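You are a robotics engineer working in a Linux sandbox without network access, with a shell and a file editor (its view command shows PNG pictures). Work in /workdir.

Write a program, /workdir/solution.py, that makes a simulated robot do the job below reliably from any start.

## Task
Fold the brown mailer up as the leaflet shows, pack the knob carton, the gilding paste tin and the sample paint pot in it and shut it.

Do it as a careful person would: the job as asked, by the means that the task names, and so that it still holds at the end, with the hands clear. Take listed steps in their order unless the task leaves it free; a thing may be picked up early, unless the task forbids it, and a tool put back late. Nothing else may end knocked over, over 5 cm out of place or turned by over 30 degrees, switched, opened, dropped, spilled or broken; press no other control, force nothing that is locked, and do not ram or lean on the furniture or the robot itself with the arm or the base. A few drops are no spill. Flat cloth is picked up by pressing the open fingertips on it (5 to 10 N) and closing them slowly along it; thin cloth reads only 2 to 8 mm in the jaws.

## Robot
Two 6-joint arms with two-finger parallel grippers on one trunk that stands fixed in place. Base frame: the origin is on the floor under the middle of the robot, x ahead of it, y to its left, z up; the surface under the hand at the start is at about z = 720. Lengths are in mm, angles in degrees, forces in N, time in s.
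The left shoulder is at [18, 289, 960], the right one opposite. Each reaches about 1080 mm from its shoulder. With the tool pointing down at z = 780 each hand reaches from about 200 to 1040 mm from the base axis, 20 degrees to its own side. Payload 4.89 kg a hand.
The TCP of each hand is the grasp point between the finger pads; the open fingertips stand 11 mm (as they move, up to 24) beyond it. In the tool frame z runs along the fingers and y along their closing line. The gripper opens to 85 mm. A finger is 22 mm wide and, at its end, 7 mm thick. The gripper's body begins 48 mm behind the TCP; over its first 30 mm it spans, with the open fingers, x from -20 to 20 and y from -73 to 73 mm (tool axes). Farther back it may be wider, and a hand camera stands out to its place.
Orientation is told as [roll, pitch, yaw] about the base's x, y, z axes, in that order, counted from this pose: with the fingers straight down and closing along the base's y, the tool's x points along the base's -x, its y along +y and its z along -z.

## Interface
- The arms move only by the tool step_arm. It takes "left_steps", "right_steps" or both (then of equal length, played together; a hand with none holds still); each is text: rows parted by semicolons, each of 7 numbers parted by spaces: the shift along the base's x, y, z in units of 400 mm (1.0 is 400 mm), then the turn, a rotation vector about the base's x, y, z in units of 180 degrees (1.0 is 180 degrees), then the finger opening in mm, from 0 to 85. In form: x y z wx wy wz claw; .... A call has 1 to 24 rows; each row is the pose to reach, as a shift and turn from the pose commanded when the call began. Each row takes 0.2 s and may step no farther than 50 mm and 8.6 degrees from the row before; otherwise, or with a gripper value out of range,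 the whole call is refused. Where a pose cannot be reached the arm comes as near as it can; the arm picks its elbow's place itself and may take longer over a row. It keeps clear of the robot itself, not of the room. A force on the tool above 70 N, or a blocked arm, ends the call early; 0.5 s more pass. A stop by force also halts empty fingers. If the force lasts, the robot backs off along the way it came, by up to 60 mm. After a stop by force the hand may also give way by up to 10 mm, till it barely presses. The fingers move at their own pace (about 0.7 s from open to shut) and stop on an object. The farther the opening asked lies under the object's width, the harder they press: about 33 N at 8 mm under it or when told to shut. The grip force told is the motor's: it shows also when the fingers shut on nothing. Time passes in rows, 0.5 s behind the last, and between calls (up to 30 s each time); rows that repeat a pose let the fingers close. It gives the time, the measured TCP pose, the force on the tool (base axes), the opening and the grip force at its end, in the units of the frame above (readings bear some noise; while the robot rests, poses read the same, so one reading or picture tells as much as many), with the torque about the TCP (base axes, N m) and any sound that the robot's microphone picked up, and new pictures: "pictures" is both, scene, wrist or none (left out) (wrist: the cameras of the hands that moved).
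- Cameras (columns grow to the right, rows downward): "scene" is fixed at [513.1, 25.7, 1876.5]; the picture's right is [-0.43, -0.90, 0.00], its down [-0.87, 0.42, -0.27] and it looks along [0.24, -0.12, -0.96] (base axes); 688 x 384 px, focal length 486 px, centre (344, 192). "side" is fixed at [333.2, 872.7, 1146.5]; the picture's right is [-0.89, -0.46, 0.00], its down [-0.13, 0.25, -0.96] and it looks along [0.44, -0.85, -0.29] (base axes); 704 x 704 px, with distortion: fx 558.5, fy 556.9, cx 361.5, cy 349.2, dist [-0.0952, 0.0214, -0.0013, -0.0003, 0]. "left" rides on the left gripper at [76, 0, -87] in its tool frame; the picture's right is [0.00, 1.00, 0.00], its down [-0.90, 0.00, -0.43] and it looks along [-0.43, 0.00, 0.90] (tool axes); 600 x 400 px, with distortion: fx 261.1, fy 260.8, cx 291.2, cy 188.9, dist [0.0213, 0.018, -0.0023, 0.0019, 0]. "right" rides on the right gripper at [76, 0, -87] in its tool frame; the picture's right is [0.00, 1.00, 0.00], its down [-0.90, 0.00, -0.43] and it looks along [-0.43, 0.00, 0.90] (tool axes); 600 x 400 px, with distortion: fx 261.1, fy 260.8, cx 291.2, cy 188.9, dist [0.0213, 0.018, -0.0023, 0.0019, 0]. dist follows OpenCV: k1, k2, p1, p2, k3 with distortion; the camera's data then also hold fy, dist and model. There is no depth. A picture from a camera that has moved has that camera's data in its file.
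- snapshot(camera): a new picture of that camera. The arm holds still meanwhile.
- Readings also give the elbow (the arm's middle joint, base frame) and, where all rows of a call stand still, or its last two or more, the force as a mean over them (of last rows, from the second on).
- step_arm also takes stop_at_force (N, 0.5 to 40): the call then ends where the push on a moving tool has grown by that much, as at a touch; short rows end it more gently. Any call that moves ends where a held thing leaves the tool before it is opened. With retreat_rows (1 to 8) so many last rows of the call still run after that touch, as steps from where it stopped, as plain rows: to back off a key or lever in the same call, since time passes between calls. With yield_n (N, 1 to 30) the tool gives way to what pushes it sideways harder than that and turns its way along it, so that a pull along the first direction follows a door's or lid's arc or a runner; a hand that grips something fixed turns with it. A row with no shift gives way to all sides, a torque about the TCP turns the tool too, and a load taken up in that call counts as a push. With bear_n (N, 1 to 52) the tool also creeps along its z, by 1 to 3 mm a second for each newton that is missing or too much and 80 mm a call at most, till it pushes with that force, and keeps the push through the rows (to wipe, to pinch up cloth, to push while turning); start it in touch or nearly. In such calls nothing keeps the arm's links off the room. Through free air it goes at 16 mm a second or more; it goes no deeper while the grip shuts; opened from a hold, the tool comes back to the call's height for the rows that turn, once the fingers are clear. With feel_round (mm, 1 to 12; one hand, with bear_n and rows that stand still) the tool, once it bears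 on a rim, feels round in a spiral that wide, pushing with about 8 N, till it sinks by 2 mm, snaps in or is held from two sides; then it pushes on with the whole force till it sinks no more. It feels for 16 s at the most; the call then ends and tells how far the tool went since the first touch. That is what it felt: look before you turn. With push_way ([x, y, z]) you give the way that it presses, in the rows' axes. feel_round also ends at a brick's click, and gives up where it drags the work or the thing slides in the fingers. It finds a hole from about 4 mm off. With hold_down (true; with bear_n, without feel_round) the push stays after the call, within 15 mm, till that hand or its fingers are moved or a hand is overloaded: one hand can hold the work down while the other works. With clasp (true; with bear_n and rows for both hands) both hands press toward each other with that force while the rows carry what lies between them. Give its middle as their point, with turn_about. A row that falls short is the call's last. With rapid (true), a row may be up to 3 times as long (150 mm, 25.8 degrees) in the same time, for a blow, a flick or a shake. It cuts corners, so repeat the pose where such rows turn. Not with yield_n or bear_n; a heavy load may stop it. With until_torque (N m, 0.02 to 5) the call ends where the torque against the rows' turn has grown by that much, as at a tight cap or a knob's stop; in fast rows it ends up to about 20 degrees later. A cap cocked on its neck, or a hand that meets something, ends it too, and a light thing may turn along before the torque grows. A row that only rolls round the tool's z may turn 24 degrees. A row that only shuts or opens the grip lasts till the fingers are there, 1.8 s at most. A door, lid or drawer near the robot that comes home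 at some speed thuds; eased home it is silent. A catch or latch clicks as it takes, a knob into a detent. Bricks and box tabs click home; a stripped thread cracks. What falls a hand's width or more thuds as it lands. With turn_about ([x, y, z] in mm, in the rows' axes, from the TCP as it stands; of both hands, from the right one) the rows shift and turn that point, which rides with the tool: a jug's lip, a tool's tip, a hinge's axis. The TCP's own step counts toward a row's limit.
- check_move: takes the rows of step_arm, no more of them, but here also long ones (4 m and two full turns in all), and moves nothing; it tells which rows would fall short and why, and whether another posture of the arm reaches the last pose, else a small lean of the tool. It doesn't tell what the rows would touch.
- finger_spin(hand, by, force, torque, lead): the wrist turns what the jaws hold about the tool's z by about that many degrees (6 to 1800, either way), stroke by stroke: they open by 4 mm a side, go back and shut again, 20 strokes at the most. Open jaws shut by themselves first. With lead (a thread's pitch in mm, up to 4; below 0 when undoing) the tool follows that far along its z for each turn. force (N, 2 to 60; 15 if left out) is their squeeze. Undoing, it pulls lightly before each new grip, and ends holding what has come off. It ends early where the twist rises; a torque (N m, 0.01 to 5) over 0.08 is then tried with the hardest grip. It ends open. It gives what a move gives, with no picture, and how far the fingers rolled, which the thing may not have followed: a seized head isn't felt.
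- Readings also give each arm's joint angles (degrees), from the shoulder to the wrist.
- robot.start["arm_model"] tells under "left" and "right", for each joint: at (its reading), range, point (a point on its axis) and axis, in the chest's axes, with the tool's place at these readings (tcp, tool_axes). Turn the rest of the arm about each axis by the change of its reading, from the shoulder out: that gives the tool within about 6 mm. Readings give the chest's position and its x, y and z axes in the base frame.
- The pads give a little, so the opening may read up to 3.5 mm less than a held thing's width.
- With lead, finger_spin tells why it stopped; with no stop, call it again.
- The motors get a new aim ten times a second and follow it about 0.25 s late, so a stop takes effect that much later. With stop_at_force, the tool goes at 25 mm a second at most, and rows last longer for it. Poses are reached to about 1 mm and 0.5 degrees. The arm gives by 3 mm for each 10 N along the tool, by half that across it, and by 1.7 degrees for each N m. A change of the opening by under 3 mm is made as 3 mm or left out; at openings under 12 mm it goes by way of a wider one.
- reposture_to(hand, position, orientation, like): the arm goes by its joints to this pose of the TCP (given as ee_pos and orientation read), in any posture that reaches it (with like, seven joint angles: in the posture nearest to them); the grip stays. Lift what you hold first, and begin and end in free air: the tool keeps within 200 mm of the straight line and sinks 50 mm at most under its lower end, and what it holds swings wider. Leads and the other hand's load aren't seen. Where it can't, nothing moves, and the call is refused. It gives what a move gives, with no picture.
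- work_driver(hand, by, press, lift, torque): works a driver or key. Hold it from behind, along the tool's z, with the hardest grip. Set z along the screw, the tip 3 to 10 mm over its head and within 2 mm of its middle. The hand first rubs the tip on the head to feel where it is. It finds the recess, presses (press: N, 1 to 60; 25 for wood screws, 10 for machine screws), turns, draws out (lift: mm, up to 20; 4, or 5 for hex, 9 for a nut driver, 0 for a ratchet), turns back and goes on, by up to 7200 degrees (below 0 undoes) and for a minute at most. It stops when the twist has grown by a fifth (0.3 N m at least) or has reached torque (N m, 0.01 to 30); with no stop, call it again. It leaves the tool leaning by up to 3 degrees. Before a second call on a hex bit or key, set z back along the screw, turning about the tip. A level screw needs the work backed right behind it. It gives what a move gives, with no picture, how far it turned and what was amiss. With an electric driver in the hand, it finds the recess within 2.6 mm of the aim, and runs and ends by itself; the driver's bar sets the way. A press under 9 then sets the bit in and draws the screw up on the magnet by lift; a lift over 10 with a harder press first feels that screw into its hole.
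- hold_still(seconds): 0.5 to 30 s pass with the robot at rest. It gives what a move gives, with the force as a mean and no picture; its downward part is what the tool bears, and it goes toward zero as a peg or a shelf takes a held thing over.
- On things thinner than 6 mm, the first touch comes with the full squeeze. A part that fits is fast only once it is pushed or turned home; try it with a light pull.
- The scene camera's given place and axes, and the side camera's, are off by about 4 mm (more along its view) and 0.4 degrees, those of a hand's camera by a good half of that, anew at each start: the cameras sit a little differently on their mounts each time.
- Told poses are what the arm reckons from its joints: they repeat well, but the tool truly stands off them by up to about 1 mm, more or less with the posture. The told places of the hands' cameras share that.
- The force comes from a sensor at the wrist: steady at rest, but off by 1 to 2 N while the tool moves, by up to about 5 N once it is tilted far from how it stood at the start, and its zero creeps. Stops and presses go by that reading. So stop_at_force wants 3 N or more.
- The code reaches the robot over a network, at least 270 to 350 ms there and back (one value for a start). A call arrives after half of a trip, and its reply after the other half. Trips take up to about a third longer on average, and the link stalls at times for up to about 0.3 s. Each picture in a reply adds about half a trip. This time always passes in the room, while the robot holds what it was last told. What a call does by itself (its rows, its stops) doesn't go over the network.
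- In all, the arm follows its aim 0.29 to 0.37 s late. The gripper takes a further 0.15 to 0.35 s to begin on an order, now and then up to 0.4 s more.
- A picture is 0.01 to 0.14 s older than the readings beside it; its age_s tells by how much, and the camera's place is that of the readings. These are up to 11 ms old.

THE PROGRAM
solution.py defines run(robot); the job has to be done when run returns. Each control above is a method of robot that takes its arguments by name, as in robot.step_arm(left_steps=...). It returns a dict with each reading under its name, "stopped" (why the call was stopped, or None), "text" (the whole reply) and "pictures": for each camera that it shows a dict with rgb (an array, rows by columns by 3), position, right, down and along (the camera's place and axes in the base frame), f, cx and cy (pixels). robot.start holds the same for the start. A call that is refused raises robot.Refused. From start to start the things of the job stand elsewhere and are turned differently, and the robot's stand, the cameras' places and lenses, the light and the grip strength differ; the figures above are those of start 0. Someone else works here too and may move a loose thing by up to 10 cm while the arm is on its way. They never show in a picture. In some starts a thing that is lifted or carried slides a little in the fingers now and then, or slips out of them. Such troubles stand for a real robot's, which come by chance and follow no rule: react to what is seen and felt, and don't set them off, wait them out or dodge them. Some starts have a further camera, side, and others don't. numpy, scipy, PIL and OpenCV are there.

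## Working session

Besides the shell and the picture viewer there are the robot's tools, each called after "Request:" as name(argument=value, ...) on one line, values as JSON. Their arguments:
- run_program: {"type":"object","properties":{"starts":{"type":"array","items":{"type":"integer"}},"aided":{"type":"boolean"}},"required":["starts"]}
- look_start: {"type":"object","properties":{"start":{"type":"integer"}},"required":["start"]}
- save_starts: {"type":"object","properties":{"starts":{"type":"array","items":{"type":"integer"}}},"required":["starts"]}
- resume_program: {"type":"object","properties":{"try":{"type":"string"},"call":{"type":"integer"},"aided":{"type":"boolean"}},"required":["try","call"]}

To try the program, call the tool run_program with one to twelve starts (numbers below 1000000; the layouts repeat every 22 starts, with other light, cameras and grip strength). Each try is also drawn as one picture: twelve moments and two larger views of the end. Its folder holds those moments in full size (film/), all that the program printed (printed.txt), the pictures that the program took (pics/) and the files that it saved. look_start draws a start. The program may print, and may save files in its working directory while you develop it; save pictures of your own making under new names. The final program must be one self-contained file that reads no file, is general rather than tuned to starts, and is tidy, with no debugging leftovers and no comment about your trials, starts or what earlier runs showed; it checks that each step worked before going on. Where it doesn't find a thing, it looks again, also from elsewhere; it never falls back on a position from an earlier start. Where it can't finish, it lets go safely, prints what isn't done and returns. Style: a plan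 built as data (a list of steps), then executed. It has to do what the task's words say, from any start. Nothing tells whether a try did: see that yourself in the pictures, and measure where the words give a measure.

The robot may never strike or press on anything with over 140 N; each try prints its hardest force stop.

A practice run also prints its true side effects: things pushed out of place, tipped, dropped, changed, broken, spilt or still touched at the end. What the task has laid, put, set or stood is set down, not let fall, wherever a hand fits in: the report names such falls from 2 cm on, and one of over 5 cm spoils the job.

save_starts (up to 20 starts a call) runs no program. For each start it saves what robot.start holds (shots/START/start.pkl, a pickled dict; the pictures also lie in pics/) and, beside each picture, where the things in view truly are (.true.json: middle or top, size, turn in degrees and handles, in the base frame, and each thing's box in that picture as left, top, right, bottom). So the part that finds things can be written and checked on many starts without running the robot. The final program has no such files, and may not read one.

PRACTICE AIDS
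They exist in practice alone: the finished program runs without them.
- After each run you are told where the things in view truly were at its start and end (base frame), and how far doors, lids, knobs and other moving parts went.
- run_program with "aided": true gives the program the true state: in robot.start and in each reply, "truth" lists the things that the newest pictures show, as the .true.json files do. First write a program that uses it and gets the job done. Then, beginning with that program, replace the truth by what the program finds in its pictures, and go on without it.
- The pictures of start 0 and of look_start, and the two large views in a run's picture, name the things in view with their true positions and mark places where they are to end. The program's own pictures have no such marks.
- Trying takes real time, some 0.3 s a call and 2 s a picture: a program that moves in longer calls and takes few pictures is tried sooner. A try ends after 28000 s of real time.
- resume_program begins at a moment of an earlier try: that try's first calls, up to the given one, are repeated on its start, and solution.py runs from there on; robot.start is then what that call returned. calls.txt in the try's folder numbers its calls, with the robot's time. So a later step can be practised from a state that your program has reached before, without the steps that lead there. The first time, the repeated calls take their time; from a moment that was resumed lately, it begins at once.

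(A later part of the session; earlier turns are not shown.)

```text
truly, at the end (base frame, mm): brown mailer middle [548.0, 0.0, 721.0], turned -87.0 degrees; knob carton middle [537.0, 32.0, 737.0], turned -87.0 degrees; brown mailer inside top [552.0, 0.0, 723.0], turned -87.0 degrees; gilding paste tin middle [573.0, -26.0, 733.0], turned -88.0 degrees; sample paint pot middle [524.0, -32.0, 740.0], turned -113.0 degrees; brown mailer left wall top middle [544.0, 90.0, 780.0], turned to 88.1 degrees (shut 90.0, open 0.0); brown mailer right wall top middle [552.0, -91.0, 779.0], turned to 92.3 degrees (shut 90.0, open 0.0); brown mailer left outer wall middle [544.0, 93.0, 751.0], turned to 89.5 degrees (shut 90.0, open 0.0); brown mailer left front ear middle [512.0, 88.0, 749.0], turned to 89.5 degrees (shut 90.0, open 0.0); brown mailer right outer wall middle [552.0, -94.0, 751.0], turned to 89.5 degrees (shut 90.0, open 0.0); brown mailer right front ear middle [520.0, -92.0, 749.0], turned to 89.5 degrees (shut 90.0, open 0.0); brown mailer left inner wall middle [544.0, 86.0, 751.0], turned to 91.2 degrees (shut 90.0, open 0.0); brown mailer right inner wall middle [552.0, -87.0, 751.0], turned to 87.0 degrees (shut 90.0, open 0.0); brown mailer left lid wing middle [545.0, 77.0, 756.0], turned to 103.2 degrees (shut 90.0, open 0.0); brown mailer left back ear middle [575.0, 91.0, 749.0], turned to 89.5 degrees (shut 90.0, open 0.0); brown mailer right lid wing middle [552.0, -78.0, 756.0], turned to 101.7 degrees (shut 90.0, open 0.0)
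truly, parts that move: brown mailer right front ear turns from 90 (shut) to 0 (open) degrees: -0 at the start, -0 to 164.1 on the way, 89.5 at the end; brown mailer front wall turns from 90 (shut) to 0 (open) degrees: 0 at the start, -0.1 to 132.6 on the way, 89.3 at the end; brown mailer right outer wall turns from 90 (shut) to 0 (open) degrees: -0 at the start, -0 to 93.5 on the way, 89.5 at the end; brown mailer right wall top turns from 90 (shut) to 0 (open) degrees: 0 at the start, -1.6 to 94.4 on the way, 92.3 at the end; brown mailer right inner wall turns from 90 (shut) to 0 (open) degrees: 0 at the start, 0 to 107.9 on the way, 87 at the end; brown mailer right lid wing turns from 90 (shut) to 0 (open) degrees: 0 at the start, -0.4 to 172 on the way, 101.7 at the end; brown mailer right back ear turns from 90 (shut) to 0 (open) degrees: 0 at the start, -0.4 to 162.9 on the way, 89.5 at the end; brown mailer left front ear turns from 90 (shut) to 0 (open) degrees: -0 at the start, -0 to 163.4 on the way, 89.5 at the end
lay the blank square
fold the front wall up
start the back wall's crease
fold the back wall up
fold the right ears in
fold the left ears in
raise the right flap
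raise the left flap
roll the left wall in
roll the right wall in
pack the knob carton
pack the gilding paste tin
pack the sample paint pot
fold the lid's wings and tuck
shut the lid
The mailer is folded, packed and shut.

start 175: the program ran to its end; ended at 761 s after 283 calls; force stops 0; side effects: none; picture: runs/113_start175/film.png
truly, at the start (base frame, mm): brown mailer middle [765.0, -80.0, 721.0], turned -143.0 degrees; knob carton middle [721.0, -390.0, 743.0], turned -144.0 degrees; brown mailer inside top [768.0, -83.0, 723.0], turned -143.0 degrees; gilding paste tin middle [771.0, -459.0, 739.0], turned -144.0 degrees; sample paint pot middle [821.0, -528.0, 745.0], turned -144.0 degrees; order board middle [771.0, -459.0, 724.0], turned -144.0 degrees; brown mailer right inner wall middle [615.0, -191.0, 721.0], turned to 0.0 degrees (shut 90.0, open 0.0); brown mailer right front ear middle [623.0, -81.0, 721.0], turned to -0.0 degrees (shut 90.0, open 0.0); brown mailer front wall middle [715.0, -12.0, 721.0], turned to 0.0 degrees (shut 90.0, open 0.0); brown mailer right wall top middle [641.0, -172.0, 721.0], turned to 0.0 degrees (shut 90.0, open 0.0); brown mailer right back ear middle [723.0, -216.0, 721.0], turned to 0.0 degrees (shut 90.0, open 0.0); brown mailer right lid wing middle [784.0, -279.0, 721.0], turned to 0.0 degrees (shut 90.0, open 0.0); brown mailer right outer wall middle [667.0, -153.0, 721.0], turned to -0.0 degrees (shut 90.0, open 0.0); brown mailer left front ear middle [808.0, 56.0, 721.0], turned to -0.0 degrees (shut 90.0, open 0.0)
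truly, at the end (base frame, mm): brown mailer middle [526.0, -10.0, 721.0], turned -92.0 degrees; knob carton middle [517.0, 22.0, 737.0], turned -92.0 degrees; brown mailer inside top [530.0, -10.0, 723.0], turned -92.0 degrees; gilding paste tin middle [548.0, -39.0, 733.0], turned -90.0 degrees; sample paint pot middle [498.0, -40.0, 740.0], turned -145.0 degrees; brown mailer left wall top middle [529.0, 80.0, 779.0], turned to 91.4 degrees (shut 90.0, open 0.0); brown mailer right wall top middle [522.0, -100.0, 779.0], turned to 91.9 degrees (shut 90.0, open 0.0); brown mailer left outer wall middle [530.0, 83.0, 751.0], turned to 89.5 degrees (shut 90.0, open 0.0); brown mailer left front ear middle [498.0, 81.0, 749.0], turned to 89.5 degrees (shut 90.0, open 0.0); brown mailer right outer wall middle [522.0, -104.0, 751.0], turned to 89.5 degrees (shut 90.0, open 0.0); brown mailer right front ear middle [491.0, -99.0, 749.0], turned to 89.5 degrees (shut 90.0, open 0.0); brown mailer left inner wall middle [529.0, 76.0, 751.0], turned to 87.9 degrees (shut 90.0, open 0.0); brown mailer left lid wing middle [530.0, 67.0, 756.0], turned to 103.3 degrees (shut 90.0, open 0.0); brown mailer right inner wall middle [523.0, -96.0, 751.0], turned to 87.4 degrees (shut 90.0, open 0.0); brown mailer left back ear middle [561.0, 79.0, 749.0], turned to 89.5 degrees (shut 90.0, open 0.0); brown mailer right lid wing middle [524.0, -88.0, 756.0], turned to 101.7 degrees (shut 90.0, open 0.0)
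truly, parts that move: brown mailer right inner wall turns from 90 (shut) to 0 (open) degrees: 0 at the start, 0 to 107 on the way, 87.4 at the end; brown mailer right front ear turns from 90 (shut) to 0 (open) degrees: -0 at the start, -0 to 164.3 on the way, 89.5 at the end; brown mailer front wall turns from 90 (shut) to 0 (open) degrees: 0 at the start, 0 to 132.9 on the way, 89.3 at the end; brown mailer right wall top turns from 90 (shut) to 0 (open) degrees: 0 at the start, -1.9 to 95.5 on the way, 91.9 at the end; brown mailer right back ear turns from 90 (shut) to 0 (open) degrees: 0 at the start, -0.5 to 161.6 on the way, 89.5 at the end; brown mailer right lid wing turns from 90 (shut) to 0 (open) degrees: 0 at the start, -0.4 to 172 on the way, 101.7 at the end; brown mailer right outer wall turns from 90 (shut) to 0 (open) degrees: -0 at the start, -0 to 93.6 on the way, 89.5 at the end; brown mailer left front ear turns from 90 (shut) to 0 (open) degrees: -0 at the start, -0 to 163 on the way, 89.5 at the end
lay the blank square
fold the front wall up
start the back wall's crease
fold the back wall up
fold the right ears in
fold the left ears in
raise the right flap
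raise the left flap
roll the left wall in
roll the right wall in
pack the knob carton
pack the gilding paste tin
pack the sample paint pot
fold the lid's wings and tuck
shut the lid
The mailer is folded, packed and shut.

start 176: the program ran to its end; ended at 741 s after 286 calls; force stops 0; side effects: none; picture: runs/113_start176/film.png
truly, at the start (base frame, mm): brown mailer middle [739.0, -103.0, 721.0], turned -107.0 degrees; knob carton middle [803.0, -414.0, 743.0], turned 97.0 degrees; brown mailer inside top [743.0, -104.0, 723.0], turned -107.0 degrees; gilding paste tin middle [719.0, -425.0, 739.0], turned 97.0 degrees; sample paint pot middle [635.0, -436.0, 745.0], turned 97.0 degrees; brown mailer front wall middle [658.0, -78.0, 721.0], turned to 0.0 degrees (shut 90.0, open 0.0); brown mailer left front ear middle [693.0, 32.0, 721.0], turned to -0.0 degrees (shut 90.0, open 0.0); brown mailer left outer wall middle [776.0, 14.0, 721.0], turned to -0.0 degrees (shut 90.0, open 0.0); brown mailer left wall top middle [785.0, 45.0, 721.0], turned to 0.0 degrees (shut 90.0, open 0.0); brown mailer left inner wall middle [795.0, 75.0, 721.0], turned to 0.0 degrees (shut 90.0, open 0.0); brown mailer right front ear middle [624.0, -187.0, 721.0], turned to -0.0 degrees (shut 90.0, open 0.0); brown mailer left back ear middle [854.0, -19.0, 721.0], turned to 0.0 degrees (shut 90.0, open 0.0); brown mailer back wall middle [821.0, -129.0, 721.0], turned to -0.0 degrees (shut 90.0, open 0.0); brown mailer right outer wall middle [702.0, -220.0, 721.0], turned to -0.0 degrees (shut 90.0, open 0.0); brown mailer right wall top middle [692.0, -251.0, 721.0], turned to 0.0 degrees (shut 90.0, open 0.0); order board middle [719.0, -425.0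, 724.0], turned 97.0 degrees
truly, at the end (base frame, mm): brown mailer middle [547.0, 1.0, 721.0], turned -89.0 degrees; knob carton middle [538.0, 34.0, 737.0], turned 91.0 degrees; brown mailer inside top [551.0, 1.0, 723.0], turned -89.0 degrees; gilding paste tin middle [572.0, -27.0, 733.0], turned 91.0 degrees; sample paint pot middle [526.0, -33.0, 740.0], turned 98.0 degrees; brown mailer left wall top middle [546.0, 91.0, 779.0], turned to 91.8 degrees (shut 90.0, open 0.0); brown mailer right wall top middle [548.0, -90.0, 779.0], turned to 91.8 degrees (shut 90.0, open 0.0); brown mailer left outer wall middle [546.0, 94.0, 751.0], turned to 89.5 degrees (shut 90.0, open 0.0); brown mailer left front ear middle [514.0, 90.0, 749.0], turned to 89.5 degrees (shut 90.0, open 0.0); brown mailer right outer wall middle [548.0, -93.0, 751.0], turned to 89.5 degrees (shut 90.0, open 0.0); brown mailer right front ear middle [516.0, -90.0, 749.0], turned to 89.5 degrees (shut 90.0, open 0.0); brown mailer left inner wall middle [546.0, 87.0, 751.0], turned to 87.5 degrees (shut 90.0, open 0.0); brown mailer left lid wing middle [546.0, 78.0, 756.0], turned to 103.2 degrees (shut 90.0, open 0.0); brown mailer right inner wall middle [548.0, -86.0, 751.0], turned to 87.5 degrees (shut 90.0, open 0.0); brown mailer left back ear middle [577.0, 91.0, 749.0], turned to 89.5 degrees (shut 90.0, open 0.0); brown mailer right lid wing middle [548.0, -78.0, 756.0], turned to 98.5 degrees (shut 90.0, open 0.0)
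truly, parts that move: brown mailer front wall turns from 90 (shut) to 0 (open) degrees: 0 at the start, 0 to 132.5 on the way, 89.3 at the end; brown mailer left front ear turns from 90 (shut) to 0 (open) degrees: -0 at the start, -0 to 164.5 on the way, 89.5 at the end; brown mailer left outer wall turns from 90 (shut) to 0 (open) degrees: -0 at the start, -0.1 to 93.7 on the way, 89.5 at the end; brown mailer left wall top turns from 90 (shut) to 0 (open) degrees: 0 at the start, -1.7 to 93.7 on the way, 91.8 at the end; brown mailer left inner wall turns from 90 (shut) to 0 (open) degrees: 0 at the start, 0 to 106.6 on the way, 87.5 at the end; brown mailer right front ear turns from 90 (shut) to 0 (open) degrees: -0 at the start, -0 to 162.9 on the way, 89.5 at the end; brown mailer left back ear turns from 90 (shut) to 0 (open) degrees: 0 at the start, -1.4 to 162.9 on the way, 89.5 at the end; brown mailer back wall turns from 90 (shut) to 0 (open) degrees: -0 at the start, -0 to 92.3 on the way, 90.9 at the end
lay the blank square
fold the front wall up
start the back wall's crease
fold the back wall up
fold the right ears in
fold the left ears in
raise the right flap
raise the left flap
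roll the left wall in
roll the right wall in
pack the knob carton
pack the gilding paste tin
pack the sample paint pot
fold the lid's wings and tuck
shut the lid
The mailer is folded, packed and shut.

start 177: the program ran to its end; ended at 789 s after 291 calls; force stops 0; side effects: none; picture: runs/113_start177/film.png
truly, at the start (base frame, mm): brown mailer middle [780.0, -71.0, 722.0], turned -138.0 degrees; knob carton middle [723.0, -374.0, 743.0], turned -173.0 degrees; brown mailer inside top [783.0, -74.0, 723.0], turned -138.0 degrees; gilding paste tin middle [732.0, -458.0, 739.0], turned -173.0 degrees; sample paint pot middle [742.0, -543.0, 745.0], turned -173.0 degrees; brown mailer right front ear middle [639.0, -85.0, 722.0], turned to -0.0 degrees (shut 90.0, open 0.0); brown mailer front wall middle [723.0, -8.0, 722.0], turned to 0.1 degrees (shut 90.0, open 0.0); brown mailer right outer wall middle [690.0, -153.0, 722.0], turned to 0.0 degrees (shut 90.0, open 0.0); brown mailer right wall top middle [666.0, -175.0, 722.0], turned to 0.0 degrees (shut 90.0, open 0.0); order board middle [732.0, -458.0, 724.0], turned -173.0 degrees; brown mailer right inner wall middle [642.0, -196.0, 722.0], turned to -0.0 degrees (shut 90.0, open 0.0); brown mailer left front ear middle [809.0, 69.0, 722.0], turned to 0.0 degrees (shut 90.0, open 0.0); brown mailer right back ear middle [752.0, -210.0, 722.0], turned to -0.0 degrees (shut 90.0, open 0.0); brown mailer back wall middle [838.0, -134.0, 722.0], turned to 0.3 degrees (shut 90.0, open 0.0); brown mailer left outer wall middle [871.0, 11.0, 721.0], turned to -0.0 degrees (shut 90.0, open 0.0); brown mailer left wall top middle [895.0, 33.0, 721.0], turned to 0.0 degrees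 (shut 90.0, open 0.0)
truly, at the end (base frame, mm): brown mailer middle [539.0, 0.0, 721.0], turned -88.0 degrees; knob carton middle [531.0, 32.0, 737.0], turned 92.0 degrees; brown mailer inside top [543.0, 0.0, 723.0], turned -88.0 degrees; gilding paste tin middle [568.0, -26.0, 733.0], turned 92.0 degrees; sample paint pot middle [513.0, -31.0, 740.0], turned -174.0 degrees; brown mailer left wall top middle [535.0, 90.0, 780.0], turned to 89.1 degrees (shut 90.0, open 0.0); brown mailer right wall top middle [543.0, -90.0, 779.0], turned to 92.4 degrees (shut 90.0, open 0.0); brown mailer left outer wall middle [535.0, 93.0, 751.0], turned to 89.5 degrees (shut 90.0, open 0.0); brown mailer left front ear middle [503.0, 89.0, 749.0], turned to 89.5 degrees (shut 90.0, open 0.0); brown mailer right outer wall middle [543.0, -94.0, 751.0], turned to 89.5 degrees (shut 90.0, open 0.0); brown mailer right front ear middle [511.0, -92.0, 749.0], turned to 89.5 degrees (shut 90.0, open 0.0); brown mailer left inner wall middle [535.0, 86.0, 751.0], turned to 90.2 degrees (shut 90.0, open 0.0); brown mailer right inner wall middle [543.0, -87.0, 751.0], turned to 86.9 degrees (shut 90.0, open 0.0); brown mailer left lid wing middle [536.0, 77.0, 756.0], turned to 103.3 degrees (shut 90.0, open 0.0); brown mailer left back ear middle [566.0, 91.0, 749.0], turned to 89.5 degrees (shut 90.0, open 0.0); brown mailer right lid wing middle [543.0, -78.0, 756.0], turned to 101.7 degrees (shut 90.0, open 0.0)
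truly, parts that move: brown mailer right front ear turns from 90 (shut) to 0 (open) degrees: -0 at the start, -0 to 162.8 on the way, 89.5 at the end; brown mailer front wall turns from 90 (shut) to 0 (open) degrees: 0.1 at the start, -0 to 133.2 on the way, 89.3 at the end; brown mailer right outer wall turns from 90 (shut) to 0 (open) degrees: 0 at the start, 0 to 94.3 on the way, 89.5 at the end; brown mailer right wall top turns from 90 (shut) to 0 (open) degrees: 0 at the start, -0.8 to 98.6 on the way, 92.4 at the end; brown mailer right inner wall turns from 90 (shut) to 0 (open) degrees: -0 at the start, -0 to 110.2 on the way, 86.9 at the end; brown mailer left front ear turns from 90 (shut) to 0 (open) degrees: 0 at the start, 0 to 162.3 on the way, 89.5 at the end; brown mailer right back ear turns from 90 (shut) to 0 (open) degrees: -0 at the start, -0 to 163.8 on the way, 89.5 at the end; brown mailer back wall turns from 90 (shut) to 0 (open) degrees: 0.3 at the start, 0 to 92.4 on the way, 90.9 at the end
lay the blank square
fold the front wall up
start the back wall's crease
fold the back wall up
fold the right ears in
fold the left ears in
raise the right flap
raise the left flap
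roll the left wall in
roll the right wall in
pack the knob carton
pack the gilding paste tin
pack the sample paint pot
fold the lid's wings and tuck
shut the lid
The mailer is folded, packed and shut.
```

View /workdir/runs/113_start167/film.png

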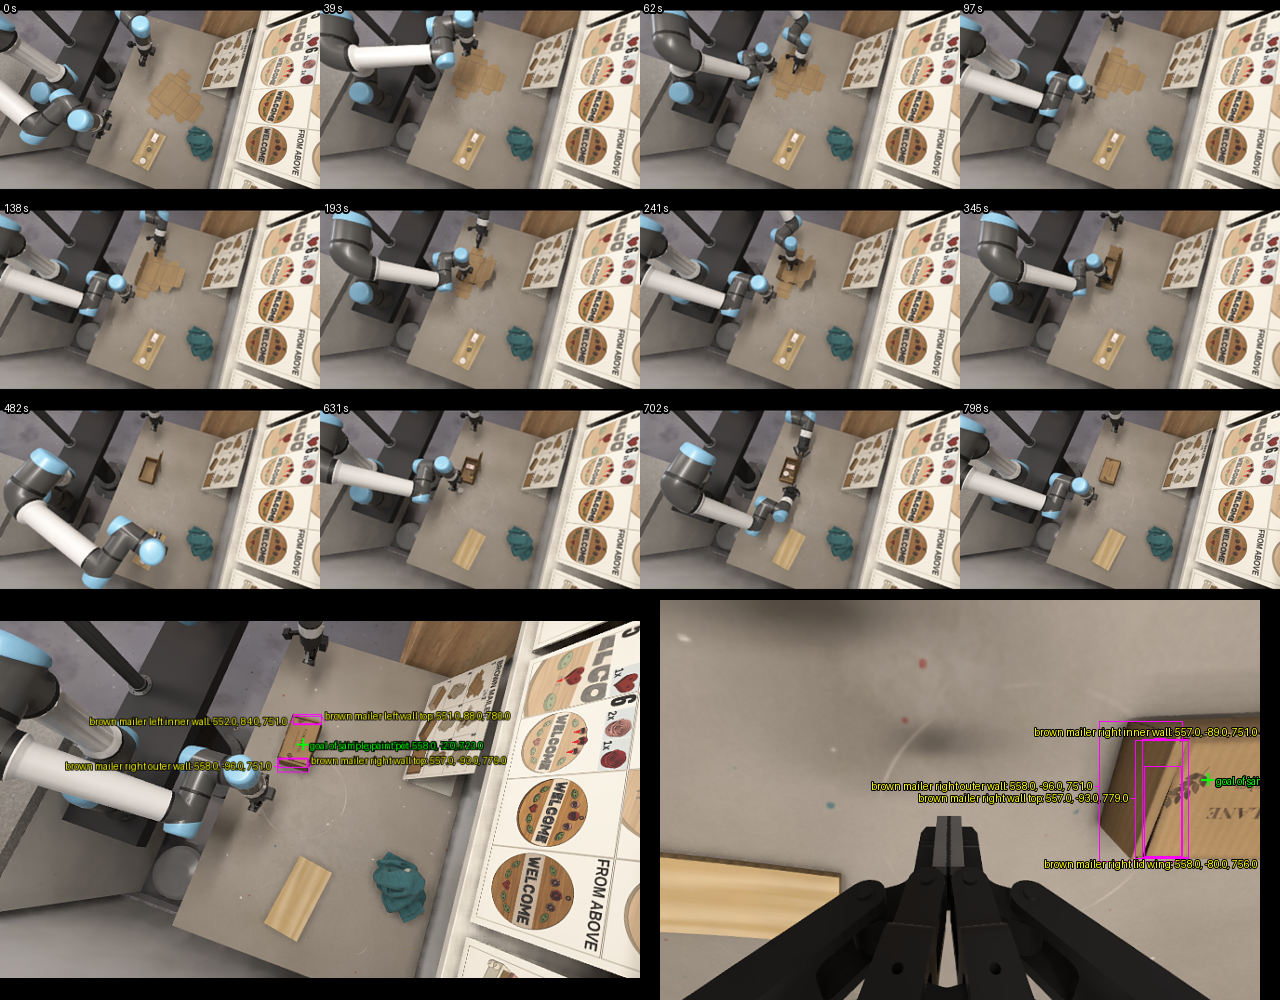

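Request:
run_program(starts=[178,179,180,181,182,183,184,185,186,187,188])

```text
start 178: the program ran to its end; ended at 764 s after 289 calls; force stops 0; side effects: none; picture: runs/114_start178/film.png
truly, at the start (base frame, mm): brown mailer middle [743.0, -99.0, 721.0], turned -105.0 degrees; knob carton middle [623.0, -421.0, 743.0], turned -82.0 degrees; brown mailer inside top [747.0, -100.0, 723.0], turned -105.0 degrees; gilding paste tin middle [707.0, -410.0, 739.0], turned -82.0 degrees; sample paint pot middle [791.0, -399.0, 745.0], turned -82.0 degrees; brown mailer left front ear middle [691.0, 33.0, 722.0], turned to -0.0 degrees (shut 90.0, open 0.0); brown mailer front wall middle [660.0, -77.0, 722.0], turned to 0.0 degrees (shut 90.0, open 0.0); brown mailer left wall top middle [783.0, 50.0, 721.0], turned to 0.0 degrees (shut 90.0, open 0.0); brown mailer left outer wall middle [774.0, 19.0, 721.0], turned to -0.0 degrees (shut 90.0, open 0.0); brown mailer left inner wall middle [791.0, 81.0, 721.0], turned to 0.0 degrees (shut 90.0, open 0.0); brown mailer left back ear middle [854.0, -10.0, 722.0], turned to -0.0 degrees (shut 90.0, open 0.0); order board middle [707.0, -410.0, 724.0], turned -82.0 degrees; brown mailer right front ear middle [632.0, -189.0, 722.0], turned to 0.0 degrees (shut 90.0, open 0.0); brown mailer back wall middle [826.0, -121.0, 722.0], turned to 0.2 degrees (shut 90.0, open 0.0); brown mailer right inner wall middle [695.0, -280.0, 722.0], turned to -0.0 degrees (shut 90.0, open 0.0); brown mailer right outer wall middle [711.0, -218.0, 721.0], turned to 0.0 degrees (shut 90.0, open 0.0)
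truly, at the end (base frame, mm): brown mailer middle [537.0, 6.0, 721.0], turned -89.0 degrees; knob carton middle [528.0, 37.0, 737.0], turned -88.0 degrees; brown mailer inside top [541.0, 6.0, 723.0], turned -89.0 degrees; gilding paste tin middle [564.0, -22.0, 733.0], turned -90.0 degrees; sample paint pot middle [515.0, -27.0, 740.0], turned -82.0 degrees; brown mailer left wall top middle [536.0, 96.0, 780.0], turned to 89.5 degrees (shut 90.0, open 0.0); brown mailer right wall top middle [539.0, -84.0, 779.0], turned to 92.3 degrees (shut 90.0, open 0.0); brown mailer left outer wall middle [536.0, 99.0, 751.0], turned to 89.5 degrees (shut 90.0, open 0.0); brown mailer left front ear middle [504.0, 95.0, 749.0], turned to 89.5 degrees (shut 90.0, open 0.0); brown mailer right outer wall middle [539.0, -88.0, 751.0], turned to 89.5 degrees (shut 90.0, open 0.0); brown mailer right front ear middle [507.0, -85.0, 749.0], turned to 89.5 degrees (shut 90.0, open 0.0); brown mailer left inner wall middle [536.0, 92.0, 751.0], turned to 89.8 degrees (shut 90.0, open 0.0); brown mailer left lid wing middle [537.0, 83.0, 756.0], turned to 103.3 degrees (shut 90.0, open 0.0); brown mailer left back ear middle [567.0, 97.0, 749.0], turned to 89.5 degrees (shut 90.0, open 0.0); brown mailer right inner wall middle [539.0, -81.0, 751.0], turned to 87.0 degrees (shut 90.0, open 0.0); brown mailer right lid wing middle [539.0, -72.0, 756.0], turned to 101.6 degrees (shut 90.0, open 0.0)
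truly, parts that move: brown mailer left front ear turns from 90 (shut) to 0 (open) degrees: -0 at the start, -0 to 164.3 on the way, 89.5 at the end; brown mailer front wall turns from 90 (shut) to 0 (open) degrees: 0 at the start, 0 to 132.7 on the way, 89.3 at the end; brown mailer left wall top turns from 90 (shut) to 0 (open) degrees: 0 at the start, -1.6 to 91.2 on the way, 89.5 at the end; brown mailer left outer wall turns from 90 (shut) to 0 (open) degrees: -0 at the start, -0.1 to 93.4 on the way, 89.5 at the end; brown mailer left inner wall turns from 90 (shut) to 0 (open) degrees: 0 at the start, 0 to 105.1 on the way, 89.8 at the end; brown mailer left back ear turns from 90 (shut) to 0 (open) degrees: -0 at the start, -1.4 to 162 on the way, 89.5 at the end; brown mailer right front ear turns from 90 (shut) to 0 (open) degrees: 0 at the start, 0 to 166.8 on the way, 89.5 at the end; brown mailer back wall turns from 90 (shut) to 0 (open) degrees: 0.2 at the start, -0.1 to 92.4 on the way, 91 at the end
lay the blank square
fold the front wall up
start the back wall's crease
fold the back wall up
fold the right ears in
fold the left ears in
raise the right flap
raise the left flap
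roll the left wall in
roll the right wall in
pack the knob carton
pack the gilding paste tin
pack the sample paint pot
fold the lid's wings and tuck
shut the lid
The mailer is folded, packed and shut.

start 179: the program ran to its end; ended at 809 s after 306 calls; force stops 0; side effects: none; picture: runs/114_start179/film.png
truly, at the start (base frame, mm): brown mailer middle [692.0, -54.0, 721.0], turned -98.0 degrees; knob carton middle [873.0, -492.0, 743.0], turned 67.0 degrees; brown mailer inside top [696.0, -55.0, 723.0], turned -98.0 degrees; gilding paste tin middle [794.0, -460.0, 739.0], turned 67.0 degrees; sample paint pot middle [716.0, -427.0, 745.0], turned 67.0 degrees; brown mailer left front ear middle [624.0, 71.0, 721.0], turned to -0.0 degrees (shut 90.0, open 0.0); brown mailer left outer wall middle [708.0, 67.0, 721.0], turned to -0.0 degrees (shut 90.0, open 0.0); brown mailer left wall top middle [713.0, 99.0, 721.0], turned to 0.0 degrees (shut 90.0, open 0.0); brown mailer front wall middle [607.0, -43.0, 721.0], turned to 0.0 degrees (shut 90.0, open 0.0); brown mailer left inner wall middle [717.0, 131.0, 721.0], turned to 0.0 degrees (shut 90.0, open 0.0); brown mailer left back ear middle [791.0, 48.0, 721.0], turned to 0.0 degrees (shut 90.0, open 0.0); brown mailer back wall middle [777.0, -66.0, 721.0], turned to -0.0 degrees (shut 90.0, open 0.0); brown mailer right front ear middle [593.0, -157.0, 721.0], turned to -0.0 degrees (shut 90.0, open 0.0); brown mailer right outer wall middle [675.0, -176.0, 721.0], turned to -0.0 degrees (shut 90.0, open 0.0); brown mailer left lid wing middle [874.0, 25.0, 721.0], turned to 0.0 degrees (shut 90.0, open 0.0); brown mailer lid middle [860.0, -77.0, 721.0], turned to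 -0.0 degrees (shut 90.0, open 0.0)
truly, at the end (base frame, mm): brown mailer middle [557.0, 0.0, 721.0], turned -89.0 degrees; knob carton middle [547.0, 32.0, 737.0], turned 92.0 degrees; brown mailer inside top [561.0, 0.0, 723.0], turned -89.0 degrees; gilding paste tin middle [581.0, -26.0, 733.0], turned 87.0 degrees; sample paint pot middle [533.0, -31.0, 740.0], turned 49.0 degrees; brown mailer left wall top middle [555.0, 90.0, 780.0], turned to 90.4 degrees (shut 90.0, open 0.0); brown mailer right wall top middle [559.0, -90.0, 779.0], turned to 91.3 degrees (shut 90.0, open 0.0); brown mailer left outer wall middle [555.0, 94.0, 751.0], turned to 89.5 degrees (shut 90.0, open 0.0); brown mailer left front ear middle [523.0, 90.0, 749.0], turned to 89.5 degrees (shut 90.0, open 0.0); brown mailer right front ear middle [527.0, -91.0, 749.0], turned to 89.5 degrees (shut 90.0, open 0.0); brown mailer right outer wall middle [559.0, -93.0, 751.0], turned to 89.5 degrees (shut 90.0, open 0.0); brown mailer left inner wall middle [555.0, 87.0, 751.0], turned to 88.9 degrees (shut 90.0, open 0.0); brown mailer left lid wing middle [556.0, 77.0, 756.0], turned to 103.3 degrees (shut 90.0, open 0.0); brown mailer right inner wall middle [559.0, -86.0, 751.0], turned to 88.0 degrees (shut 90.0, open 0.0); brown mailer left back ear middle [586.0, 91.0, 749.0], turned to 89.5 degrees (shut 90.0, open 0.0); brown mailer right lid wing middle [559.0, -77.0, 756.0], turned to 101.8 degrees (shut 90.0, open 0.0)
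truly, parts that move: brown mailer left front ear turns from 90 (shut) to 0 (open) degrees: -0 at the start, -0.9 to 163.3 on the way, 89.5 at the end; brown mailer left outer wall turns from 90 (shut) to 0 (open) degrees: -0 at the start, -0.1 to 92.4 on the way, 89.5 at the end; brown mailer left wall top turns from 90 (shut) to 0 (open) degrees: 0 at the start, -1 to 92.5 on the way, 90.4 at the end; brown mailer front wall turns from 90 (shut) to 0 (open) degrees: 0 at the start, 0 to 134.7 on the way, 89.3 at the end; brown mailer left inner wall turns from 90 (shut) to 0 (open) degrees: 0 at the start, 0 to 109.3 on the way, 88.9 at the end; brown mailer left back ear turns from 90 (shut) to 0 (open) degrees: 0 at the start, -1.4 to 164.7 on the way, 89.5 at the end; brown mailer back wall turns from 90 (shut) to 0 (open) degrees: -0 at the start, -0 to 92.4 on the way, 91 at the end; brown mailer right front ear turns from 90 (shut) to 0 (open) degrees: -0 at the start, -0.9 to 162.5 on the way, 89.5 at the end
lay the blank square
fold the front wall up
start the back wall's crease
fold the back wall up
fold the right ears in
fold the left ears in
raise the right flap
raise the left flap
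roll the left wall in
roll the right wall in
pack the knob carton
pack the gilding paste tin
pack the sample paint pot
  setback: the load slipped out of the fingers
  check failed: the sample paint pot is not in the tray
pack the sample paint pot
fold the lid's wings and tuck
shut the lid
The mailer is folded, packed and shut.

start 180: the program ran to its end; ended at 763 s after 287 calls; force stops 0; side effects: none; picture: runs/114_start180/film.png
truly, at the start (base frame, mm): brown mailer middle [711.0, -16.0, 721.0], turned -94.0 degrees; knob carton middle [793.0, -467.0, 743.0], turned 73.0 degrees; brown mailer inside top [715.0, -17.0, 723.0], turned -94.0 degrees; gilding paste tin middle [712.0, -443.0, 739.0], turned 73.0 degrees; sample paint pot middle [630.0, -418.0, 745.0], turned 73.0 degrees; brown mailer front wall middle [626.0, -10.0, 721.0], turned to 0.0 degrees (shut 90.0, open 0.0); brown mailer left front ear middle [635.0, 104.0, 721.0], turned to -0.0 degrees (shut 90.0, open 0.0); brown mailer right front ear middle [618.0, -125.0, 721.0], turned to -0.0 degrees (shut 90.0, open 0.0); brown mailer left outer wall middle [719.0, 106.0, 721.0], turned to -0.0 degrees (shut 90.0, open 0.0); brown mailer left wall top middle [722.0, 138.0, 721.0], turned to 0.0 degrees (shut 90.0, open 0.0); brown mailer left inner wall middle [724.0, 170.0, 721.0], turned to 0.0 degrees (shut 90.0, open 0.0); brown mailer right outer wall middle [702.0, -139.0, 721.0], turned to -0.0 degrees (shut 90.0, open 0.0); order board middle [712.0, -443.0, 724.0], turned 73.0 degrees; brown mailer back wall middle [796.0, -23.0, 721.0], turned to -0.0 degrees (shut 90.0, open 0.0); brown mailer left back ear middle [803.0, 92.0, 721.0], turned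 to 0.0 degrees (shut 90.0, open 0.0); brown mailer right wall top middle [699.0, -171.0, 721.0], turned to 0.0 degrees (shut 90.0, open 0.0)
truly, at the end (base frame, mm): brown mailer middle [541.0, 4.0, 721.0], turned -89.0 degrees; knob carton middle [533.0, 35.0, 737.0], turned 92.0 degrees; brown mailer inside top [545.0, 4.0, 723.0], turned -89.0 degrees; gilding paste tin middle [567.0, -23.0, 733.0], turned 116.0 degrees; sample paint pot middle [519.0, -29.0, 740.0], turned 74.0 degrees; brown mailer left wall top middle [540.0, 94.0, 780.0], turned to 88.6 degrees (shut 90.0, open 0.0); brown mailer right wall top middle [543.0, -86.0, 779.0], turned to 92.2 degrees (shut 90.0, open 0.0); brown mailer left outer wall middle [540.0, 97.0, 751.0], turned to 89.5 degrees (shut 90.0, open 0.0); brown mailer left front ear middle [508.0, 94.0, 749.0], turned to 89.5 degrees (shut 90.0, open 0.0); brown mailer left inner wall middle [540.0, 90.0, 751.0], turned to 90.7 degrees (shut 90.0, open 0.0); brown mailer right outer wall middle [543.0, -90.0, 751.0], turned to 89.5 degrees (shut 90.0, open 0.0); brown mailer right front ear middle [511.0, -87.0, 749.0], turned to 89.5 degrees (shut 90.0, open 0.0); brown mailer left lid wing middle [541.0, 81.0, 756.0], turned to 103.3 degrees (shut 90.0, open 0.0); brown mailer left back ear middle [571.0, 94.0, 749.0], turned to 89.5 degrees (shut 90.0, open 0.0); brown mailer right inner wall middle [543.0, -82.0, 751.0], turned to 87.1 degrees (shut 90.0, open 0.0); brown mailer right lid wing middle [543.0, -76.0, 756.0], turned to 96.0 degrees (shut 90.0, open 0.0)
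truly, parts that move: brown mailer front wall turns from 90 (shut) to 0 (open) degrees: 0 at the start, 0 to 132.8 on the way, 89.3 at the end; brown mailer left front ear turns from 90 (shut) to 0 (open) degrees: -0 at the start, -0 to 163.5 on the way, 89.5 at the end; brown mailer right front ear turns from 90 (shut) to 0 (open) degrees: -0 at the start, -0 to 163 on the way, 89.5 at the end; brown mailer left outer wall turns from 90 (shut) to 0 (open) degrees: -0 at the start, -0.1 to 95.5 on the way, 89.5 at the end; brown mailer left wall top turns from 90 (shut) to 0 (open) degrees: 0 at the start, -2.5 to 90.3 on the way, 88.6 at the end; brown mailer left inner wall turns from 90 (shut) to 0 (open) degrees: 0 at the start, 0 to 109.4 on the way, 90.7 at the end; brown mailer right outer wall turns from 90 (shut) to 0 (open) degrees: -0 at the start, -0 to 91.3 on the way, 89.5 at the end; brown mailer back wall turns from 90 (shut) to 0 (open) degrees: -0 at the start, -0 to 92.4 on the way, 91 at the end
lay the blank square
fold the front wall up
start the back wall's crease
fold the back wall up
fold the right ears in
fold the left ears in
raise the right flap
raise the left flap
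roll the left wall in
roll the right wall in
pack the knob carton
pack the gilding paste tin
pack the sample paint pot
fold the lid's wings and tuck
shut the lid
The mailer is folded, packed and shut.

start 181: the program ran to its end; ended at 757 s after 281 calls; force stops 0; side effects: none; picture: runs/114_start181/film.png
truly, at the start (base frame, mm): brown mailer middle [692.0, -116.0, 721.0], turned -83.0 degrees; knob carton middle [680.0, -465.0, 743.0], turned -98.0 degrees; brown mailer inside top [696.0, -116.0, 723.0], turned -83.0 degrees; gilding paste tin middle [764.0, -477.0, 739.0], turned -98.0 degrees; sample paint pot middle [848.0, -489.0, 745.0], turned -98.0 degrees; brown mailer left front ear middle [595.0, -12.0, 721.0], turned to -0.0 degrees (shut 90.0, open 0.0); brown mailer left wall top middle [674.0, 38.0, 721.0], turned to 0.0 degrees (shut 90.0, open 0.0); brown mailer left outer wall middle [678.0, 6.0, 721.0], turned to -0.0 degrees (shut 90.0, open 0.0); brown mailer left inner wall middle [671.0, 69.0, 721.0], turned to 0.0 degrees (shut 90.0, open 0.0); brown mailer front wall middle [607.0, -126.0, 721.0], turned to 0.0 degrees (shut 90.0, open 0.0); brown mailer left back ear middle [762.0, 7.0, 721.0], turned to 0.0 degrees (shut 90.0, open 0.0); brown mailer right front ear middle [621.0, -240.0, 721.0], turned to -0.0 degrees (shut 90.0, open 0.0); order board middle [764.0, -477.0, 724.0], turned -98.0 degrees; brown mailer right inner wall middle [713.0, -302.0, 721.0], turned to 0.0 degrees (shut 90.0, open 0.0); brown mailer back wall middle [777.0, -106.0, 721.0], turned to -0.0 degrees (shut 90.0, open 0.0); brown mailer right wall top middle [710.0, -270.0, 721.0], turned to 0.0 degrees (shut 90.0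, open 0.0)
truly, at the end (base frame, mm): brown mailer middle [536.0, 10.0, 721.0], turned -90.0 degrees; knob carton middle [528.0, 42.0, 737.0], turned -89.0 degrees; brown mailer inside top [540.0, 10.0, 723.0], turned -90.0 degrees; gilding paste tin middle [561.0, -18.0, 733.0], turned -89.0 degrees; sample paint pot middle [512.0, -21.0, 740.0], turned -98.0 degrees; brown mailer left wall top middle [536.0, 101.0, 779.0], turned to 91.5 degrees (shut 90.0, open 0.0); brown mailer right wall top middle [536.0, -80.0, 779.0], turned to 92.0 degrees (shut 90.0, open 0.0); brown mailer left outer wall middle [536.0, 104.0, 751.0], turned to 89.5 degrees (shut 90.0, open 0.0); brown mailer left front ear middle [504.0, 100.0, 749.0], turned to 89.5 degrees (shut 90.0, open 0.0); brown mailer right outer wall middle [536.0, -83.0, 751.0], turned to 89.5 degrees (shut 90.0, open 0.0); brown mailer right front ear middle [504.0, -80.0, 749.0], turned to 89.5 degrees (shut 90.0, open 0.0); brown mailer left inner wall middle [536.0, 97.0, 751.0], turned to 87.8 degrees (shut 90.0, open 0.0); brown mailer left lid wing middle [537.0, 88.0, 756.0], turned to 103.3 degrees (shut 90.0, open 0.0); brown mailer right inner wall middle [536.0, -76.0, 751.0], turned to 87.3 degrees (shut 90.0, open 0.0); brown mailer left back ear middle [567.0, 101.0, 749.0], turned to 89.5 degrees (shut 90.0, open 0.0); brown mailer right lid wing middle [537.0, -67.0, 756.0], turned to 101.7 degrees (shut 90.0, open 0.0)
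truly, parts that move: brown mailer left front ear turns from 90 (shut) to 0 (open) degrees: -0 at the start, -0 to 163.3 on the way, 89.5 at the end; brown mailer left wall top turns from 90 (shut) to 0 (open) degrees: 0 at the start, -1.1 to 94 on the way, 91.5 at the end; brown mailer left outer wall turns from 90 (shut) to 0 (open) degrees: -0 at the start, -0.1 to 91.8 on the way, 89.5 at the end; brown mailer left inner wall turns from 90 (shut) to 0 (open) degrees: 0 at the start, 0 to 110.4 on the way, 87.8 at the end; brown mailer front wall turns from 90 (shut) to 0 (open) degrees: 0 at the start, 0 to 133.3 on the way, 89.3 at the end; brown mailer left back ear turns from 90 (shut) to 0 (open) degrees: 0 at the start, -1.4 to 164.5 on the way, 89.5 at the end; brown mailer right front ear turns from 90 (shut) to 0 (open) degrees: -0 at the start, -0 to 164.9 on the way, 89.5 at the end; brown mailer right inner wall turns from 90 (shut) to 0 (open) degrees: 0 at the start, 0 to 109.3 on the way, 87.3 at the end
lay the blank square
fold the front wall up
start the back wall's crease
fold the back wall up
fold the right ears in
fold the left ears in
raise the right flap
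raise the left flap
roll the left wall in
roll the right wall in
pack the knob carton
pack the gilding paste tin
pack the sample paint pot
fold the lid's wings and tuck
shut the lid
The mailer is folded, packed and shut.

start 182: the program ran to its end; ended at 738 s after 283 calls; force stops 0; side effects: none; picture: runs/114_start182/film.png
truly, at the start (base frame, mm): brown mailer middle [714.0, -125.0, 721.0], turned -65.0 degrees; knob carton middle [800.0, -431.0, 743.0], turned 89.0 degrees; brown mailer inside top [717.0, -124.0, 723.0], turned -65.0 degrees; gilding paste tin middle [715.0, -429.0, 739.0], turned 89.0 degrees; sample paint pot middle [630.0, -428.0, 745.0], turned 89.0 degrees; brown mailer left wall top middle [649.0, 16.0, 721.0], turned to 0.0 degrees (shut 90.0, open 0.0); brown mailer left inner wall middle [636.0, 44.0, 721.0], turned to 0.0 degrees (shut 90.0, open 0.0); brown mailer left outer wall middle [663.0, -14.0, 721.0], turned to -0.0 degrees (shut 90.0, open 0.0); brown mailer left front ear middle [589.0, -56.0, 721.0], turned to -0.0 degrees (shut 90.0, open 0.0); brown mailer left back ear middle [742.0, 14.0, 721.0], turned to 0.0 degrees (shut 90.0, open 0.0); brown mailer left lid wing middle [826.0, 40.0, 721.0], turned to 0.0 degrees (shut 90.0, open 0.0); brown mailer front wall middle [636.0, -161.0, 721.0], turned to 0.0 degrees (shut 90.0, open 0.0); brown mailer back wall middle [792.0, -89.0, 721.0], turned to -0.0 degrees (shut 90.0, open 0.0); brown mailer lid middle [868.0, -55.0, 721.0], turned to -0.0 degrees (shut 90.0, open 0.0); brown mailer right outer wall middle [765.0, -237.0, 721.0], turned to -0.0 degrees (shut 90.0, open 0.0); brown mailer right front ear middle [685.0, -265.0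, 721.0], turned to -0.0 degrees (shut 90.0, open 0.0)
truly, at the end (base frame, mm): brown mailer middle [530.0, 0.0, 721.0], turned -92.0 degrees; knob carton middle [522.0, 33.0, 737.0], turned 88.0 degrees; brown mailer inside top [534.0, 0.0, 723.0], turned -92.0 degrees; gilding paste tin middle [553.0, -29.0, 733.0], turned 89.0 degrees; sample paint pot middle [505.0, -29.0, 740.0], turned 87.0 degrees; brown mailer left wall top middle [534.0, 90.0, 780.0], turned to 87.0 degrees (shut 90.0, open 0.0); brown mailer right wall top middle [526.0, -90.0, 779.0], turned to 92.3 degrees (shut 90.0, open 0.0); brown mailer left outer wall middle [534.0, 94.0, 751.0], turned to 89.5 degrees (shut 90.0, open 0.0); brown mailer left front ear middle [502.0, 91.0, 749.0], turned to 89.5 degrees (shut 90.0, open 0.0); brown mailer right outer wall middle [526.0, -93.0, 751.0], turned to 89.5 degrees (shut 90.0, open 0.0); brown mailer right front ear middle [494.0, -89.0, 749.0], turned to 89.5 degrees (shut 90.0, open 0.0); brown mailer left inner wall middle [534.0, 86.0, 751.0], turned to 92.3 degrees (shut 90.0, open 0.0); brown mailer left lid wing middle [534.0, 77.0, 756.0], turned to 103.3 degrees (shut 90.0, open 0.0); brown mailer right inner wall middle [526.0, -86.0, 751.0], turned to 87.0 degrees (shut 90.0, open 0.0); brown mailer left back ear middle [565.0, 89.0, 749.0], turned to 89.5 degrees (shut 90.0, open 0.0); brown mailer right lid wing middle [527.0, -78.0, 756.0], turned to 101.7 degrees (shut 90.0, open 0.0)
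truly, parts that move: brown mailer left wall top turns from 90 (shut) to 0 (open) degrees: 0 at the start, -0.7 to 89.1 on the way, 87 at the end; brown mailer left inner wall turns from 90 (shut) to 0 (open) degrees: 0 at the start, 0 to 109.7 on the way, 92.3 at the end; brown mailer left outer wall turns from 90 (shut) to 0 (open) degrees: -0 at the start, -0.1 to 92.9 on the way, 89.5 at the end; brown mailer left front ear turns from 90 (shut) to 0 (open) degrees: -0 at the start, -0 to 162.9 on the way, 89.5 at the end; brown mailer left back ear turns from 90 (shut) to 0 (open) degrees: 0 at the start, -1.2 to 162.3 on the way, 89.5 at the end; brown mailer left lid wing turns from 90 (shut) to 0 (open) degrees: 0 at the start, -3.5 to 172 on the way, 103.3 at the end; brown mailer front wall turns from 90 (shut) to 0 (open) degrees: 0 at the start, 0 to 131.9 on the way, 89.3 at the end; brown mailer back wall turns from 90 (shut) to 0 (open) degrees: -0 at the start, -0 to 92.4 on the way, 90.9 at the end
lay the blank square
fold the front wall up
start the back wall's crease
fold the back wall up
fold the right ears in
fold the left ears in
raise the right flap
raise the left flap
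roll the left wall in
roll the right wall in
pack the knob carton
pack the gilding paste tin
pack the sample paint pot
fold the lid's wings and tuck
shut the lid
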